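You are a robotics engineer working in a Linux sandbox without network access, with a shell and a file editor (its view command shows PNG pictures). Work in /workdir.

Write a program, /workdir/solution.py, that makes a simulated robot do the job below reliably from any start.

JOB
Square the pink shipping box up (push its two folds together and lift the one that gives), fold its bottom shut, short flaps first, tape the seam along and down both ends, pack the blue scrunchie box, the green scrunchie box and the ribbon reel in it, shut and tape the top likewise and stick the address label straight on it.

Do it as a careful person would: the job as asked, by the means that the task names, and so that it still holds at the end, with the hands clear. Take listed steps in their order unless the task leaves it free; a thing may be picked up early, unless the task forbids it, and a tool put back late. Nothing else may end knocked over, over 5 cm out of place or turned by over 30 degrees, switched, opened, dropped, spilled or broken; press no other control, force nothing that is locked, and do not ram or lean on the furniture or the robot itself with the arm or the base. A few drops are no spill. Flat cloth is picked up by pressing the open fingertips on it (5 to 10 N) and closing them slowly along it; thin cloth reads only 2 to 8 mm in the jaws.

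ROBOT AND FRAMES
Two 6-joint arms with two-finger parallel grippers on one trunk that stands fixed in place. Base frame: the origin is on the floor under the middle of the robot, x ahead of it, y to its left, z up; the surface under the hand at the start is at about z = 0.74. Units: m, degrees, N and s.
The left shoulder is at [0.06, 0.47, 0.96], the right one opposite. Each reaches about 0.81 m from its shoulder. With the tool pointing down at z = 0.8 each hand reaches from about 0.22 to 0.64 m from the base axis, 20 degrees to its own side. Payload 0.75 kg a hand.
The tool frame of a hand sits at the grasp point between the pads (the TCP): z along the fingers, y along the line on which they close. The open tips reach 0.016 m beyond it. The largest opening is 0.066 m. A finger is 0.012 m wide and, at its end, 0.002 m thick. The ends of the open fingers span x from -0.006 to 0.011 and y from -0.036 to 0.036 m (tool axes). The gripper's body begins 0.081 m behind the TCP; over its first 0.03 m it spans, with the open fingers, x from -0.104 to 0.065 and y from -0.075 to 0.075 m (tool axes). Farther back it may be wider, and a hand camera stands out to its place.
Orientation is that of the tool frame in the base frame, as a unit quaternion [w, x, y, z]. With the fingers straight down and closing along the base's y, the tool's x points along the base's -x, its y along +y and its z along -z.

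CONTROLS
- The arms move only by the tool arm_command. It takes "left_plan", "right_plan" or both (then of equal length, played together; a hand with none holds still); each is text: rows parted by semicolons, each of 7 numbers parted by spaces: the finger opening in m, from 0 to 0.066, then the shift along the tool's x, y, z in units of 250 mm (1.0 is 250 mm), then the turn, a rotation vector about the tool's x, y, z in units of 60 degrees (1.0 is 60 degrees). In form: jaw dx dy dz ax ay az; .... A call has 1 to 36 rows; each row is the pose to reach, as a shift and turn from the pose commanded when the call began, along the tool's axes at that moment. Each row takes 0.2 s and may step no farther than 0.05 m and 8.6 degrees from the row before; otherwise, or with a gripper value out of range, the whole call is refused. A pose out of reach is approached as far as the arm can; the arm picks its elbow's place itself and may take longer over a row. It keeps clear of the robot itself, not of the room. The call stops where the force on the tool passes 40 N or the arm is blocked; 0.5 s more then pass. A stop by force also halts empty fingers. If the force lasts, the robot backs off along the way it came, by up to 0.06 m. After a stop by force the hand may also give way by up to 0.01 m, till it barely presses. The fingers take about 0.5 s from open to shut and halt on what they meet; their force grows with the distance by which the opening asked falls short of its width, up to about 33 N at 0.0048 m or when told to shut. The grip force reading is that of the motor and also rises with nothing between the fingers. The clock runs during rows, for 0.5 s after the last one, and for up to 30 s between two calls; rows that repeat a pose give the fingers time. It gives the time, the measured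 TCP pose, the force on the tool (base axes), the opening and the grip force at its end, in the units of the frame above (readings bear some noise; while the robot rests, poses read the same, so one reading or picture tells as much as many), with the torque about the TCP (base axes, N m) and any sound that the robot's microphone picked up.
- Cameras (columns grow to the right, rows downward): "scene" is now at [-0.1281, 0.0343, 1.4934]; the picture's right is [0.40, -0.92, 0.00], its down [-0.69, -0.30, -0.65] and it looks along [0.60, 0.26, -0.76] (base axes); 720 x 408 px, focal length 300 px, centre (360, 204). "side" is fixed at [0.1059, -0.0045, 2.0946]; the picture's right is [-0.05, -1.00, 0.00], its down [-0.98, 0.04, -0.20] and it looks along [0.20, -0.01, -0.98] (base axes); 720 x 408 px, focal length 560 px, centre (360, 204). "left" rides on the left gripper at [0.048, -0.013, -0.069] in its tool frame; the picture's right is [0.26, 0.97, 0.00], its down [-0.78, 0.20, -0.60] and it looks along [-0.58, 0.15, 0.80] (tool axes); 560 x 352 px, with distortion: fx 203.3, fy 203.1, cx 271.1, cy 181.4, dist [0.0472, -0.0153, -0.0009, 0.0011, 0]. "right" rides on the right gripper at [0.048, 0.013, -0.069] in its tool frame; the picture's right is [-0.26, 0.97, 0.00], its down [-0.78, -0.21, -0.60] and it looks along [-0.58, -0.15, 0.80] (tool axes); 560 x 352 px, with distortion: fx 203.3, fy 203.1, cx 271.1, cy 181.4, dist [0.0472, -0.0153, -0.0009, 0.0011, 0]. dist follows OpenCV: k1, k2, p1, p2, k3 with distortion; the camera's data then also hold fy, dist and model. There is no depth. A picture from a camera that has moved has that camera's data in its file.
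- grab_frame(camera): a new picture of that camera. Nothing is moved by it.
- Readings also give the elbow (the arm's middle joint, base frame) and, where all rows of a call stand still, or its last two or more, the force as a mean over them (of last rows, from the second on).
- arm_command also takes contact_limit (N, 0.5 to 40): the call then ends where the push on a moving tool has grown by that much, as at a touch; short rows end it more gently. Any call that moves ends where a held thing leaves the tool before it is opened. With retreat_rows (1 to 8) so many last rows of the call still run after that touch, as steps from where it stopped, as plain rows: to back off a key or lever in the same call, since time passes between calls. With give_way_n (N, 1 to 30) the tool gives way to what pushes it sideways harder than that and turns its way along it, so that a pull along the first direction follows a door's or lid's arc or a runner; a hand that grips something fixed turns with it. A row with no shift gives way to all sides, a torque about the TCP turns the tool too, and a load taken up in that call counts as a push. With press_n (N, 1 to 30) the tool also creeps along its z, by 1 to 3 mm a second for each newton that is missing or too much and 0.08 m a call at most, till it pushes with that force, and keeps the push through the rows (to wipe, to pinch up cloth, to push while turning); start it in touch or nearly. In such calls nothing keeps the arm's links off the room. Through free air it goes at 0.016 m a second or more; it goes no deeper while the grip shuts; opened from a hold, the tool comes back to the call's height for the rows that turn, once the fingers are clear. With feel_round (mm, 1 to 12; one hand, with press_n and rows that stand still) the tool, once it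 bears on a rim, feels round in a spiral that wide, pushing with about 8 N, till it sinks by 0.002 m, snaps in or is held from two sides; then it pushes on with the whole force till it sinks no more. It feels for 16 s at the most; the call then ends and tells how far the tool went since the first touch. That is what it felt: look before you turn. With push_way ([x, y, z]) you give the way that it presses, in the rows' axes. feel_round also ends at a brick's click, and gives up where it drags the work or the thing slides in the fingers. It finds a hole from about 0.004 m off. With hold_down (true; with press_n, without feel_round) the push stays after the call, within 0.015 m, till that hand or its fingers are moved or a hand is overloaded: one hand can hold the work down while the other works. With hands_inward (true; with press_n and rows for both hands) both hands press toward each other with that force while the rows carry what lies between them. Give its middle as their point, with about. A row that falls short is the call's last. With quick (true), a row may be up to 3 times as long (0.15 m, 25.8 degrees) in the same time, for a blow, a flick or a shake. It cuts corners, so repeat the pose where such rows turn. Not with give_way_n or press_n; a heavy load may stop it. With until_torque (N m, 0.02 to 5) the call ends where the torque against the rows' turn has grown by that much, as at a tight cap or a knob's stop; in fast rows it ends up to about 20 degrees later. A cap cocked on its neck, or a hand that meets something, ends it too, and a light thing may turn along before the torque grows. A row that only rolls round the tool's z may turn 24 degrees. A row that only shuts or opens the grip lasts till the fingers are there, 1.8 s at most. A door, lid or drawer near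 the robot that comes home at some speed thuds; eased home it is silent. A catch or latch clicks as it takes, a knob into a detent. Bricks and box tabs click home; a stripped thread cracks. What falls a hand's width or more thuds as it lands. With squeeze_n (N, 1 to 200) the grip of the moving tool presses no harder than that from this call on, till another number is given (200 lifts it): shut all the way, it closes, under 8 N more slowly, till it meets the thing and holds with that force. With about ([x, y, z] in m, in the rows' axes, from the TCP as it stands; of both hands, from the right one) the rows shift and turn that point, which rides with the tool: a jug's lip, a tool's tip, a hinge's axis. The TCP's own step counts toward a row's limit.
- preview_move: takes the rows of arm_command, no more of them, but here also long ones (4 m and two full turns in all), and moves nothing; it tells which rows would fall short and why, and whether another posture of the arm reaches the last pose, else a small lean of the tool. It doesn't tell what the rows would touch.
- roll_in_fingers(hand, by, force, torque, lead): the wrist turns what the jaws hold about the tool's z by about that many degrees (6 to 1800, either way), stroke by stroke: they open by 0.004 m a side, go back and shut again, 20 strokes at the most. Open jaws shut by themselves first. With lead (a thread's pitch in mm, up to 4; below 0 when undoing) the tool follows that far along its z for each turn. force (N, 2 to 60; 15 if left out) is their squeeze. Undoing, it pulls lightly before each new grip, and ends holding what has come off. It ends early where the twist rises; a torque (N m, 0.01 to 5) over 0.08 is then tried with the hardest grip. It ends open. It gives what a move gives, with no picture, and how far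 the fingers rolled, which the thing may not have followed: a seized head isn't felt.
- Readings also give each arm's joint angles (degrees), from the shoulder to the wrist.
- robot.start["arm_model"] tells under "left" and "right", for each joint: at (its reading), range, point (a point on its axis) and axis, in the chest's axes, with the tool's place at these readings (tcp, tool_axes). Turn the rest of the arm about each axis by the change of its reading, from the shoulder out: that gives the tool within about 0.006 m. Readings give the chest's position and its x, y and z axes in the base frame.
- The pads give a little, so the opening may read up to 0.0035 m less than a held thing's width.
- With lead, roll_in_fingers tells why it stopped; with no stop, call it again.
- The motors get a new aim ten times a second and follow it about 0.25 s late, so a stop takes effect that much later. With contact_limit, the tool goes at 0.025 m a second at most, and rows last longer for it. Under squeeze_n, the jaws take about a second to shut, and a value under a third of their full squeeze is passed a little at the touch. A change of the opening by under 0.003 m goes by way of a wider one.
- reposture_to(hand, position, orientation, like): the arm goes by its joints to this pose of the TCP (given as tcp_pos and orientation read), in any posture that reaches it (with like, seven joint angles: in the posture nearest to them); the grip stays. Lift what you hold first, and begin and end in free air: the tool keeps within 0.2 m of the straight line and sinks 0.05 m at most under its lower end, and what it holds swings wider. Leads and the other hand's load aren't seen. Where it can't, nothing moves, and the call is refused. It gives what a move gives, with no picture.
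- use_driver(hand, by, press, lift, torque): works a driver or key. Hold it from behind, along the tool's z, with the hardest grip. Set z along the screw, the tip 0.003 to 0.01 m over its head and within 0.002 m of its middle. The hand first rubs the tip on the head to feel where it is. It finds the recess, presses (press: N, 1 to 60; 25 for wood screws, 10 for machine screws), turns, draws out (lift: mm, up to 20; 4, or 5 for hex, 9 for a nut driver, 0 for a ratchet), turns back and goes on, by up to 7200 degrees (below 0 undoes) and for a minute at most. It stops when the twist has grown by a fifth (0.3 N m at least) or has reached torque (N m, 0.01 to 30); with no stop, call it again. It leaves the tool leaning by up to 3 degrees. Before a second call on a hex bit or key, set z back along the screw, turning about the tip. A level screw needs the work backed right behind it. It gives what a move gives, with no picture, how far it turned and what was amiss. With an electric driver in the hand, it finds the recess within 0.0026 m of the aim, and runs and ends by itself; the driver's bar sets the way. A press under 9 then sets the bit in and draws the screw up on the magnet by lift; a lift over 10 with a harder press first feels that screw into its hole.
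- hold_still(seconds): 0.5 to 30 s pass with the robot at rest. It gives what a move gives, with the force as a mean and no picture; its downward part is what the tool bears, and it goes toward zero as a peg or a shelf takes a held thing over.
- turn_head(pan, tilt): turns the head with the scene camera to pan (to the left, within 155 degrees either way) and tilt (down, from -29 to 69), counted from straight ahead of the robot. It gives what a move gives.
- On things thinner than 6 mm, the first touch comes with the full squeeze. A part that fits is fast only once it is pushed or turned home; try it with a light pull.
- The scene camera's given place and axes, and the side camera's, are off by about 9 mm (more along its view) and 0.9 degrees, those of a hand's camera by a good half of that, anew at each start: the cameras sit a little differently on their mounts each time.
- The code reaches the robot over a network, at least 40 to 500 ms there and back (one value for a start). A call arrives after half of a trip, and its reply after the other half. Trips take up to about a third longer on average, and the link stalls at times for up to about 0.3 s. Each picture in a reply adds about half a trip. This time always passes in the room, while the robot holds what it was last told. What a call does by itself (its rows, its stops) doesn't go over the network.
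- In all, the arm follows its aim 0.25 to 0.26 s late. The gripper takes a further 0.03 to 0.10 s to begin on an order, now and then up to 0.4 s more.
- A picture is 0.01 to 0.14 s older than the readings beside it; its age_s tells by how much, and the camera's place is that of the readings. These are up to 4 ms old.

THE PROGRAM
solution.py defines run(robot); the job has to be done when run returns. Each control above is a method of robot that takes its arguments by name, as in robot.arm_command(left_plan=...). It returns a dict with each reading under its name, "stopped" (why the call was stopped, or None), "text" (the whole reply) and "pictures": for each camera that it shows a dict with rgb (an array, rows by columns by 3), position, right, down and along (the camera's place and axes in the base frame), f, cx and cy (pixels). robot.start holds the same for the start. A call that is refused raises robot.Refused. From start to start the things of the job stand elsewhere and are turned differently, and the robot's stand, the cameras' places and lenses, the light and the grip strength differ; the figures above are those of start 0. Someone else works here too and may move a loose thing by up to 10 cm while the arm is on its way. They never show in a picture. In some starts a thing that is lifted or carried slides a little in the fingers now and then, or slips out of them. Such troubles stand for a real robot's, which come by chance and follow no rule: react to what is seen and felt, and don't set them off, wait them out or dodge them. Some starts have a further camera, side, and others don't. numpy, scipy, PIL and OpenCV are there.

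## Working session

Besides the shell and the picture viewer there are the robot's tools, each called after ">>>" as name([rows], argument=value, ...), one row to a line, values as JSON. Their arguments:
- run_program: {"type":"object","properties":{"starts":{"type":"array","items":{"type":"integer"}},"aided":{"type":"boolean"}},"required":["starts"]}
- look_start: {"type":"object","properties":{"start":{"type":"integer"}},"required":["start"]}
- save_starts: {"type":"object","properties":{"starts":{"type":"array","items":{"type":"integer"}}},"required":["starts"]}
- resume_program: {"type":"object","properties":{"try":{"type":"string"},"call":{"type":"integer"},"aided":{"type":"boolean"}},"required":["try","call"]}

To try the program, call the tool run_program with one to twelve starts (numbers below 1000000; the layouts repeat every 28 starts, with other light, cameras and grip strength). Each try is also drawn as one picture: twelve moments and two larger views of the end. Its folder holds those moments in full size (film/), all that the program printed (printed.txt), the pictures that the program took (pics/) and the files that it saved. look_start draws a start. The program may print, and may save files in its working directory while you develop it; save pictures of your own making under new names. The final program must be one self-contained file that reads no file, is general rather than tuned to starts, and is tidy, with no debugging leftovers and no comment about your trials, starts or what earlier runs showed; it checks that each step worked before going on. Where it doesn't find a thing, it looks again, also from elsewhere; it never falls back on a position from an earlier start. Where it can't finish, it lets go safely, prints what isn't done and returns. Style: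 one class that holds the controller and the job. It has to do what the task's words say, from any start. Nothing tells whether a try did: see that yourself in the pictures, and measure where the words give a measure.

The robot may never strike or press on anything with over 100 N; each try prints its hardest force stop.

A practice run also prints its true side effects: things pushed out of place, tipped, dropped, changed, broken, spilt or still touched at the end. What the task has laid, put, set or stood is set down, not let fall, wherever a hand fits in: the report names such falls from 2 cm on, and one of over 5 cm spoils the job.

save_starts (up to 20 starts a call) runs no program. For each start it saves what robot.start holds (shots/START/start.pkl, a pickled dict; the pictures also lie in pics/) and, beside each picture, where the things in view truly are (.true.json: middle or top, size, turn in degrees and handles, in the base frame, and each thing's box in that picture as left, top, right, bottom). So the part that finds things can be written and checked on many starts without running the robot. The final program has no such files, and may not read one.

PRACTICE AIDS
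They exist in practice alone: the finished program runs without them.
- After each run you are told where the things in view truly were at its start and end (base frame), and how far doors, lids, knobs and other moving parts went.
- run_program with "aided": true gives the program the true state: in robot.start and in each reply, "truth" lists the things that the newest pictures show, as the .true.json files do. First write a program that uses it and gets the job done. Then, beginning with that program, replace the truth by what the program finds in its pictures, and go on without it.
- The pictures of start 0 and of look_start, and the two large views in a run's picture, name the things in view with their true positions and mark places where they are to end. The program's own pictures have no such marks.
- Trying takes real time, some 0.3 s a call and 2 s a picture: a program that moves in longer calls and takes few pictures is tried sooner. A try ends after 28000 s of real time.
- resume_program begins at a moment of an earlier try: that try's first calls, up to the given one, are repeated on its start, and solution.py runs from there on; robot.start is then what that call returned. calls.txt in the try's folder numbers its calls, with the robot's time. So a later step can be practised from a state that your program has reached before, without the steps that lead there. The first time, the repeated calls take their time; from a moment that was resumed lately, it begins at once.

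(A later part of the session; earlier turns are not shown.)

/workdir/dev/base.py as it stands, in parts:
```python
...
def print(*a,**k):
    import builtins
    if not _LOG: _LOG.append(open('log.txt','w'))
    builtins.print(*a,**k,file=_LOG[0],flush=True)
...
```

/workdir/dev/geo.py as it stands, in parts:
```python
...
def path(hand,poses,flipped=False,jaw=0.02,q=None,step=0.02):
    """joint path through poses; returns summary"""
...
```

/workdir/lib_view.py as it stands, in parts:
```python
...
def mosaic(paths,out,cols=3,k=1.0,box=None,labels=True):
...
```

```bash
cd /workdir/dev; cat calfit.py | head -90; cat geo.py; python3 - <<'E'
import sys; sys.path.insert(0,'/workdir')
from lib_view import *
mosaic(['/workdir/shots/%d/pics/000_scene.png'%i for i in (1,6,7,8,12,13,16,22,26)],'/workdir/tmp/a.png',3,0.85)
import pickle
for i in range(28):
    s=pickle.load(open('/workdir/shots/%d/start.pkl'%i,'rb')); c=s['pictures']['scene']
    if i==0: print(s.keys(), c.keys())
    print(i,s['left_tcp_pos'],s['right_tcp_pos'],s.get('head pan, tilt'),np.round(c['position'],3),round(c['f']),c['rgb'].shape[:2],round(s['pictures']['left']['f']),s['chest position'])
E
```

```text
import sys; sys.path.insert(0,'/workdir')
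from base import *
from lib_view import *
import builtins; print=builtins.print
from scipy.optimize import least_squares
from scipy.ndimage import map_coordinates, gaussian_filter
np.set_printoptions(precision=2,suppress=True,linewidth=150)
def model(b):
    e=hd(b['yaw']); n=np.cross(UP,e); A=V(*b['centre'][:2],0)-0.105*e
    P=lambda s,t,z:A+s*e+t*n+z*UP
    segs=[]
    for sg in(1,-1):
        segs+=[(P(0.16,sg*0.123,0.7525),P(0.35,sg*0.123,0.7525),sg*n),
               (P(0.01,sg*0.1215,0.7455),P(0.14,sg*0.1215,0.747),sg*n),
               (P(0.003,sg*0.055,0.747),P(0.003,sg*0.115,0.747),-e),(P(0.357,sg*0.055,0.7525),P(0.357,sg*0.115,0.7525),e)]
    segs+=[(P(0,-0.04,0.747),P(0,0.04,0.747),-e),(P(0.36,-0.04,0.7525),P(0.36,0.04,0.7525),e)]
    pts=[];dirs=[];outs=[]
    for a,bb,o in segs:
        for t in np.linspace(0,1,int(np.linalg.norm(bb-a)/0.006)): pts.append(a+t*(bb-a));dirs.append(unit(bb-a));outs.append(o)
    slots=np.array([P(0.15,sg*t,0.752) for sg in(1,-1) for t in np.linspace(0.055,0.112,10)])
    return np.array(pts),np.array(dirs),np.array(outs),slots,n,e
def moved(c,x):
    R=Rot.from_rotvec(x[3:]).as_matrix(); d=dict(c)
    for k in('right','down','along'): d[k]=R@c[k]
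    d['position']=c['position']+x[:3]; return d
def fit(c,b):
    im=gaussian_filter(c['rgb'].astype(float),(0.7,0.7,0)); S=im.sum(2)+30
    pk=(im[...,0]-im[...,1])/S; lum=im.mean(2)
    pts,dirs,outs,slots,n,e=model(b); x=np.zeros(6)
    pinkv=np.median(pk[(pk>0.06)&(im[...,2]>im[...,1]*0.95)&(lum>60)])
    ispink=(np.abs(pk-pinkv)<0.4*pinkv)&(im[...,2]>0.9*im[...,1])
    for w in(35,25,12,6,4):
        cc=moved(c,x); uv=project(cc,pts); t=project(cc,pts+0.001*dirs)-uv; t/=np.linalg.norm(t,axis=1,keepdims=True)
        N=np.stack([t[:,1],-t[:,0]],1); N*=np.sign(((project(cc,pts+0.001*outs)-uv)*N).sum(1))[:,None]
        O=[];ss=np.arange(-w-4,w+4.1,0.5)
        for i in range(len(pts)):
            L=uv[i]+ss[:,None]*N[i]
            ok=(L[:,0]>1)&(L[:,0]<558)&(L[:,1]>1)&(L[:,1]<350)
            if ok.sum()<20: continue
            g=lambda I:map_coordinates(I.astype(float),[L[:,1],L[:,0]],order=1,mode='nearest')
            p=g(ispink); l=g(lum); pp=g(pk*S)
            best=None
            for k in range(8,len(ss)-8):
                if ok[k-8] and ok[k+8] and p[k-8:k-3].mean()>0.9 and p[k+5:k+9].mean()<0.1 and l[k+8]>0.55*l[k-6]:
                    sc=pp[k-1]-pp[k+1]
                    if best is None or sc>best[0]: best=(sc,k)
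            if best: O.append((pts[i],L[best[1]],N[i]))
        if w<=12:
            us=project(cc,slots); t=project(cc,slots+0.001*n)-us; t/=np.linalg.norm(t,axis=1,keepdims=True); M=np.stack([t[:,1],-t[:,0]],1)
            for i in range(len(slots)):
                L=us[i]+ss[:,None]*M[i]
                if L.min()<1 or L[:,0].max()>558 or L[:,1].max()>350: continue
                p=map_coordinates(ispink.astype(float),[L[:,1],L[:,0]],order=1); l=map_coordinates(lum,[L[:,1],L[:,0]],order=1)
                if p[:3].mean()>0.9 and p[-3:].mean()>0.9 and l.min()<0.6*l[0]:
                    wt=np.maximum(0,0.8*l[0]-l); O.append((slots[i],(L*wt[:,None]).sum(0)/wt.sum(),M[i]))
        if len(O)<20: return None
        Pm,U,Nn=map(np.array,zip(*O))
        f=lambda x:np.r_[((project(moved(c,x),Pm)-U)*Nn).sum(1),x[:3]/(0.01 if w>12 else 0.03),x[3:]/0.1]
        r=least_squares(f,x,loss='soft_l1',f_scale=max(0.5,w/10)); x=r.x
    cov=np.linalg.inv(r.jac.T@r.jac)
    return x,np.sqrt(np.diag(cov)),np.median(np.abs(r.fun[:-6])),(Pm,U,Nn)
if __name__=='__main__':
  out={}
  for s in (3,10):
    rec,tr=pickle.load(open(f'../runs/007_start{s}/cal.pkl','rb')); b=[t for t in tr if t['name']=='pink shipping box'][0]
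    for r in rec:
        o=fit(r['pic'],b); r['fit']=o
        if o is None: print('fail'); continue
        x,sd,med,O=o; h=r['h']; p,R=fk(h,r['q']); Re=Rot.from_rotvec(x[3:]).as_matrix()
        dt=r['pic']['position']+x[:3]+Re@(p-r['pic']['position'])-p
        print(s,h[0],'q',np.round(r['q']).astype(int),'tcp',dt*1e3,'rot(tool)',np.degrees(R.T@x[3:]),'sd %.1f med %.2f'%(sd[:3].max()*1e3,med))
        r['pic']={k:v for k,v in r['pic'].items() if k!='rgb'}
    out[s]=rec
  pickle.dump(out,open('../tmp/calfit.pkl','wb'))
import itertools
def hand_points(hand,jaw=0.0):
    def block(x,y,z,n=(3,3,2)): return [p for p in itertools.product(np.linspace(*x,n[0]),np.linspace(*y,n[1]),np.linspace(*z,n[2]))]
    P=[]
    for sd in(-1,1):
        for z,x0,x1,t in((0.016,-0.002,0.009,0.002),(0.0,-0.007,0.013,0.008),(-0.02,-0.016,0.019,0.017),(-0.045,-0.033,0.027,0.026),(-0.07,-0.025,0.025,0.026)):
            P+=[(x,sd*(jaw/2+y),z) for x in(x0,x1) for y in(0,t)]
    P+=block((-0.025,0.022),(-0.075,0.075),(-0.104,-0.081),(2,7,2))
    P+=block((-0.04,0.02),(-0.025,0.025),(-0.22,-0.104),(2,2,5))
    P+=block((-0.112,-0.05),(-0.022,0.022),(-0.14,-0.095),(3,2,2))
    c=0.013*MIRROR[hand]
    P+=block((0.035,0.065),(c-0.012,c+0.012),(-0.09,-0.069),(2,2,2))
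    return np.array(P)
def platform_gap(P):
    dx=P[:,0]-0.19; dz=P[:,2]-0.838
    return float(np.min(np.where((dx>0)&(dz>0),np.hypot(dx,dz),np.maximum(dx,dz))))
def check(hand,p,R,jaw=0.0,like=None):
    P=p+hand_points(hand,jaw)@R.T
    q=inverse(hand,p,R,like)
    return 'q %s platform %.0f table %.0f'%(None if q is None else np.round(q).astype(int).tolist(),1e3*platform_gap(P),1e3*(P[:,2].min()-TABLE))
def flip(q): return vec(*q[:3],wrap(q[3]+180),-q[4],wrap(q[5]+180))
def path(hand,poses,flipped=False,jaw=0.02,q=None,step=0.02):
    """joint path through poses; returns summary"""
    if q is None:
        q=inverse(hand,*poses[0])
        if q is None: return 'unreachable 0'
        if flipped: q=flip(q)
    Q=[q]; gap=9; tab=9; H=hand_points(hand,jaw); rate=0; reach=0
    for k,(a,b) in enumerate(zip(poses,poses[1:])):
        n=int(np.ceil(max(np.linalg.norm(a[0]-b[0])/step,np.linalg.norm(turn_of(a[1].T@b[1]))/4,1)))
        for i in range(n+1):
            p,R=blend(a,b,i/n); q2=inverse(hand,p,R)
            if q2 is None: return 'unreachable leg %d'%k
            q2=min(q2,flip(q2),key=lambda o:np.linalg.norm(wrap(o-q)))
            q2=q+wrap(q2-q); rate=max(rate,np.abs(q2-q).max()); q=q2; Q.append(q)
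            P=p+H@R.T; gap=min(gap,platform_gap(P)); tab=min(tab,P[:,2].min()-TABLE)
    Q=np.array(Q)
    return 'lo %s hi %s |q5|min %.0f step %.0f platform %.0f table %.0f'%(Q.min(0).round().astype(int).tolist(),Q.max(0).round().astype(int).tolist(),np.abs(Q[:,4]).min(),rate,gap*1e3,tab*1e3)
dict_keys(['stopped', 'text', 't', 'left_tcp_pos', 'left_orientation', 'left_wrist_force', 'left_torque', 'left_gripper_width', 'left_grip_force', 'left_joint angles', 'left_elbow', 'right_tcp_pos', 'right_orientation', 'right_wrist_force', 'right_torque', 'right_gripper_width', 'right_grip_force', 'right_joint angles', 'right_elbow', 'chest position', 'chest axes', 'head pan, tilt', 'pictures', 'arm_model']) dict_keys(['position', 'right', 'down', 'along', 'f', 'cx', 'cy', 'age_s', 'rgb'])
0 [0.3667, 0.2013, 0.9946] [0.3471, -0.0697, 1.0103] [23.5, 49.2] [-0.128  0.034  1.493] 300 (408, 720) 203 [-0.0, 0.0001, 0.9598]
1 [0.3518, 0.0388, 0.98] [0.3863, -0.2187, 0.9876] [-12.3, 53.2] [-0.127 -0.017  1.488] 305 (408, 720) 203 [-0.0001, 0.0, 0.96]
2 [0.3509, 0.0443, 0.9921] [0.4055, -0.3386, 1.0082] [-23.8, 63.5] [-0.144 -0.028  1.474] 268 (408, 720) 203 [-0.0, 0.0, 0.9601]
3 [0.3654, 0.2915, 1.0571] [0.2891, -0.0207, 1.0639] [13.2, 49.6] [-0.12   0.021  1.489] 249 (408, 720) 203 [-0.0, -0.0, 0.96]
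4 [0.3434, 0.0853, 0.9745] [0.3091, -0.1729, 1.0636] [15.2, 55.4] [-0.131  0.021  1.485] 266 (408, 720) 203 [-0.0, -0.0001, 0.9601]
5 [0.3234, 0.1448, 1.0463] [0.3763, -0.1822, 0.987] [-23.8, 59.0] [-0.139 -0.03   1.48 ] 253 (408, 720) 203 [0.0001, -0.0, 0.9598]
6 [0.3522, 0.0353, 1.0185] [0.3521, -0.2262, 0.9994] [-4.5, 55.6] [-0.128 -0.006  1.484] 245 (408, 720) 203 [0.0001, 0.0001, 0.9599]
7 [0.3374, 0.1076, 1.0218] [0.3304, -0.1269, 1.0293] [-6.4, 47.3] [-0.12  -0.01   1.496] 292 (408, 720) 203 [-0.0003, 0.0002, 0.96]
8 [0.3374, 0.1081, 0.9911] [0.3745, -0.1862, 1.0081] [-15.4, 61.8] [-0.139 -0.019  1.476] 244 (408, 720) 203 [-0.0001, 0.0, 0.9601]
9 [0.2804, 0.0746, 1.0508] [0.3704, -0.193, 0.9828] [-8.9, 53.8] [-0.127 -0.013  1.487] 248 (408, 720) 203 [0.0001, 0.0, 0.9599]
10 [0.3714, 0.1928, 1.032] [0.3157, -0.1605, 1.0503] [-14.2, 47.0] [-0.121 -0.022  1.497] 312 (408, 720) 203 [-0.0, -0.0001, 0.9601]
11 [0.3438, 0.0862, 1.0263] [0.3263, -0.1362, 1.0267] [2.9, 57.6] [-0.131  0.004  1.482] 271 (408, 720) 203 [0.0001, -0.0, 0.96]
12 [0.3356, 0.1122, 0.9952] [0.3425, -0.2402, 1.078] [-7.7, 47.0] [-0.119 -0.012  1.497] 288 (408, 720) 203 [-0.0001, 0.0002, 0.9599]
13 [0.4396, 0.2814, 0.9824] [0.3396, -0.0984, 0.9759] [-12.5, 64.1] [-0.141 -0.014  1.474] 328 (408, 720) 203 [-0.0, 0.0, 0.9601]
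14 [0.3385, 0.1028, 1.0115] [0.3169, -0.158, 1.0489] [-20.8, 55.2] [-0.133 -0.028  1.485] 339 (408, 720) 203 [-0.0001, -0.0001, 0.9601]
15 [0.2735, 0.0976, 1.0713] [0.3563, -0.2669, 0.9841] [-7.2, 53.6] [-0.126 -0.01   1.487] 277 (408, 720) 203 [-0.0003, 0.0, 0.9599]
16 [0.29, 0.0056, 1.0133] [0.3583, -0.3097, 1.0455] [1.1, 54.4] [-0.127  0.002  1.486] 267 (408, 720) 203 [-0.0001, -0.0, 0.96]
17 [0.3446, 0.0794, 1.0031] [0.338, -0.2469, 1.063] [-24.2, 59.9] [-0.14  -0.03   1.478] 262 (408, 720) 203 [-0.0001, 0.0001, 0.9599]
18 [0.3455, 0.0757, 0.9895] [0.3131, -0.1654, 1.0657] [1.2, 49.5] [-0.121  0.002  1.493] 318 (408, 720) 203 [-0.0002, -0.0001, 0.9601]
19 [0.2656, 0.1178, 1.079] [0.372, -0.1916, 1.0237] [-12.9, 47.3] [-0.121 -0.02   1.496] 250 (408, 720) 203 [0.0001, -0.0001, 0.9601]
20 [0.3205, 0.1506, 1.0131] [0.2705, -0.1045, 1.0713] [4.1, 58.4] [-0.13   0.006  1.477] 308 (408, 720) 203 [-0.0001, -0.0001, 0.96]
21 [0.4263, 0.2166, 0.9734] [0.3343, -0.1162, 0.9892] [16.6, 56.2] [-0.132  0.022  1.484] 333 (408, 720) 203 [0.0001, 0.0001, 0.9598]
22 [0.4214, 0.2466, 0.9785] [0.2771, -0.0843, 1.0463] [14.9, 54.3] [-0.129  0.021  1.486] 338 (408, 720) 203 [0.0, 0.0, 0.9599]
23 [0.3879, 0.1569, 0.9747] [0.3627, -0.2089, 1.0457] [7.5, 50.6] [-0.123  0.011  1.491] 256 (408, 720) 203 [0.0, 0.0001, 0.9601]
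24 [0.3422, 0.0921, 0.9852] [0.3088, -0.1735, 1.0704] [-21.6, 49.9] [-0.128 -0.031  1.492] 273 (408, 720) 203 [-0.0, 0.0001, 0.9601]
25 [0.3274, 0.1356, 0.9931] [0.378, -0.1772, 0.9961] [-9.9, 48.9] [-0.122 -0.015  1.494] 322 (408, 720) 203 [-0.0001, -0.0, 0.9601]
26 [0.3302, 0.1281, 1.0109] [0.3621, -0.2082, 1.0031] [-6.6, 60.0] [-0.134 -0.008  1.478] 309 (408, 720) 203 [0.0, 0.0002, 0.96]
27 [0.352, 0.0391, 0.9968] [0.3797, -0.2797, 1.0726] [-8.6, 48.0] [-0.121 -0.013  1.495] 279 (408, 720) 203 [-0.0, 0.0001, 0.96]
```

View /workdir/tmp/a.png

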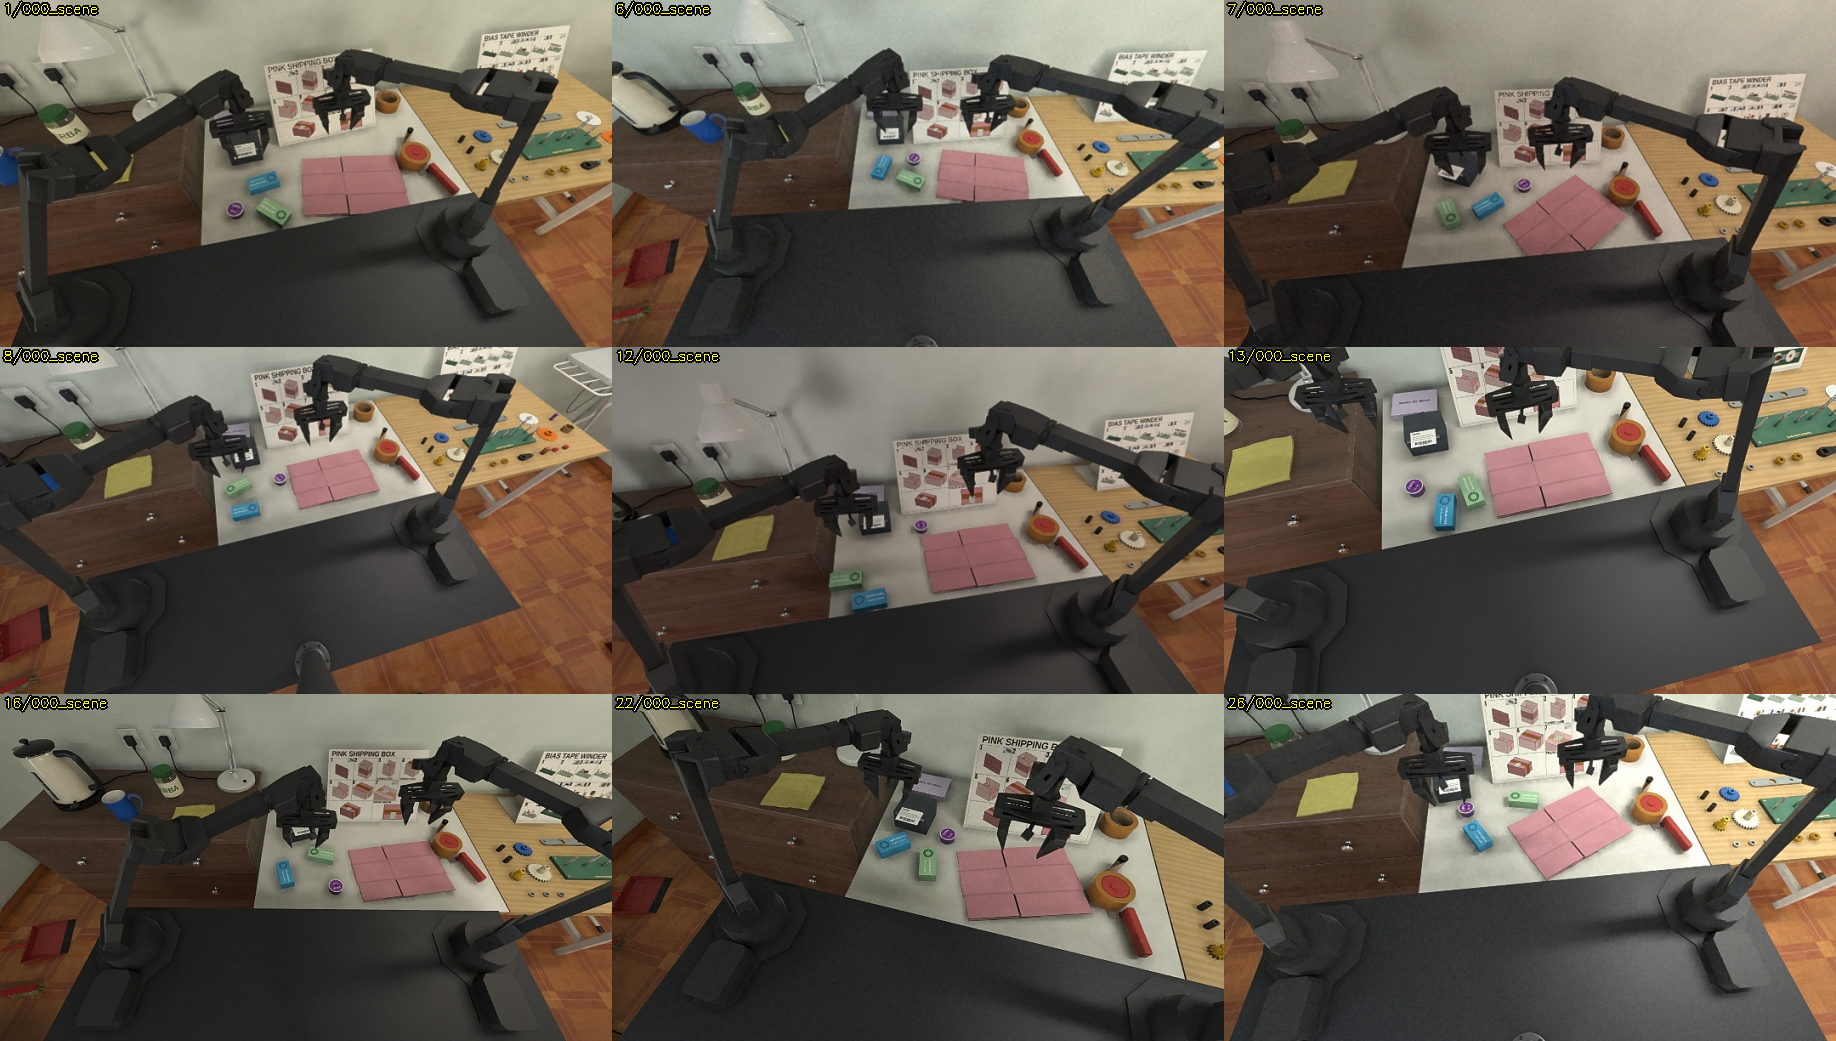

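```bash
cd /workdir; ls; ls dev; cat mk.sh show.sh last.sh
```

```text
dev
last.sh
lib_view.py
mk.sh
pics
runs
shots
show.sh
solution.py
start0
tmp
base.py
calfit.py
calfit2.py
calfit3.py
dbg.py
dry.py
e1.py
e10.py
e11.py
e12.py
e13.py
e14.py
e15.py
e16.py
e17.py
e18.py
e19.py
e2.py
e20.py
e21.py
e22.py
e23.py
e24.py
e25.py
e26.py
e27.py
e28.py
e29.py
e3.py
e30.py
e31.py
e32.py
e33.py
e34.py
e35.py
e36.py
e4.py
e5.py
e6.py
e7.py
e8.py
e9.py
geo.py
handview.py
layouts.py
p0_head.py
p2_ctl.py
p4_job.py
t1.py
t2.py
t3.py
t4.py
tc.py
#!/bin/bash
cd /workdir/dev; cat "$@" > ../solution.py; python3 -c "import ast;ast.parse(open('/workdir/solution.py').read())"
#!/bin/bash
# show.sh [pattern] [cols] [scale]: log of the newest run and a mosaic of its pictures in tmp/a.png
cd /workdir; R=$(./last.sh); date +%T; cut -c1-330 $R/log.txt | tail -${N:-60}
python3 -c "
from lib_view import *
import re
f=[x for x in sorted(glob.glob('$R/pics/*.png')) if re.search('${1:-.}',x.split('/')[-1]) and '/000_' not in x][-${M:-6}:]
if f: mosaic(f,'tmp/a.png',${2:-3},${3:-0.9})
"
#!/bin/bash
ls -d /workdir/runs/* | sort -V | tail -${1:-1}
```

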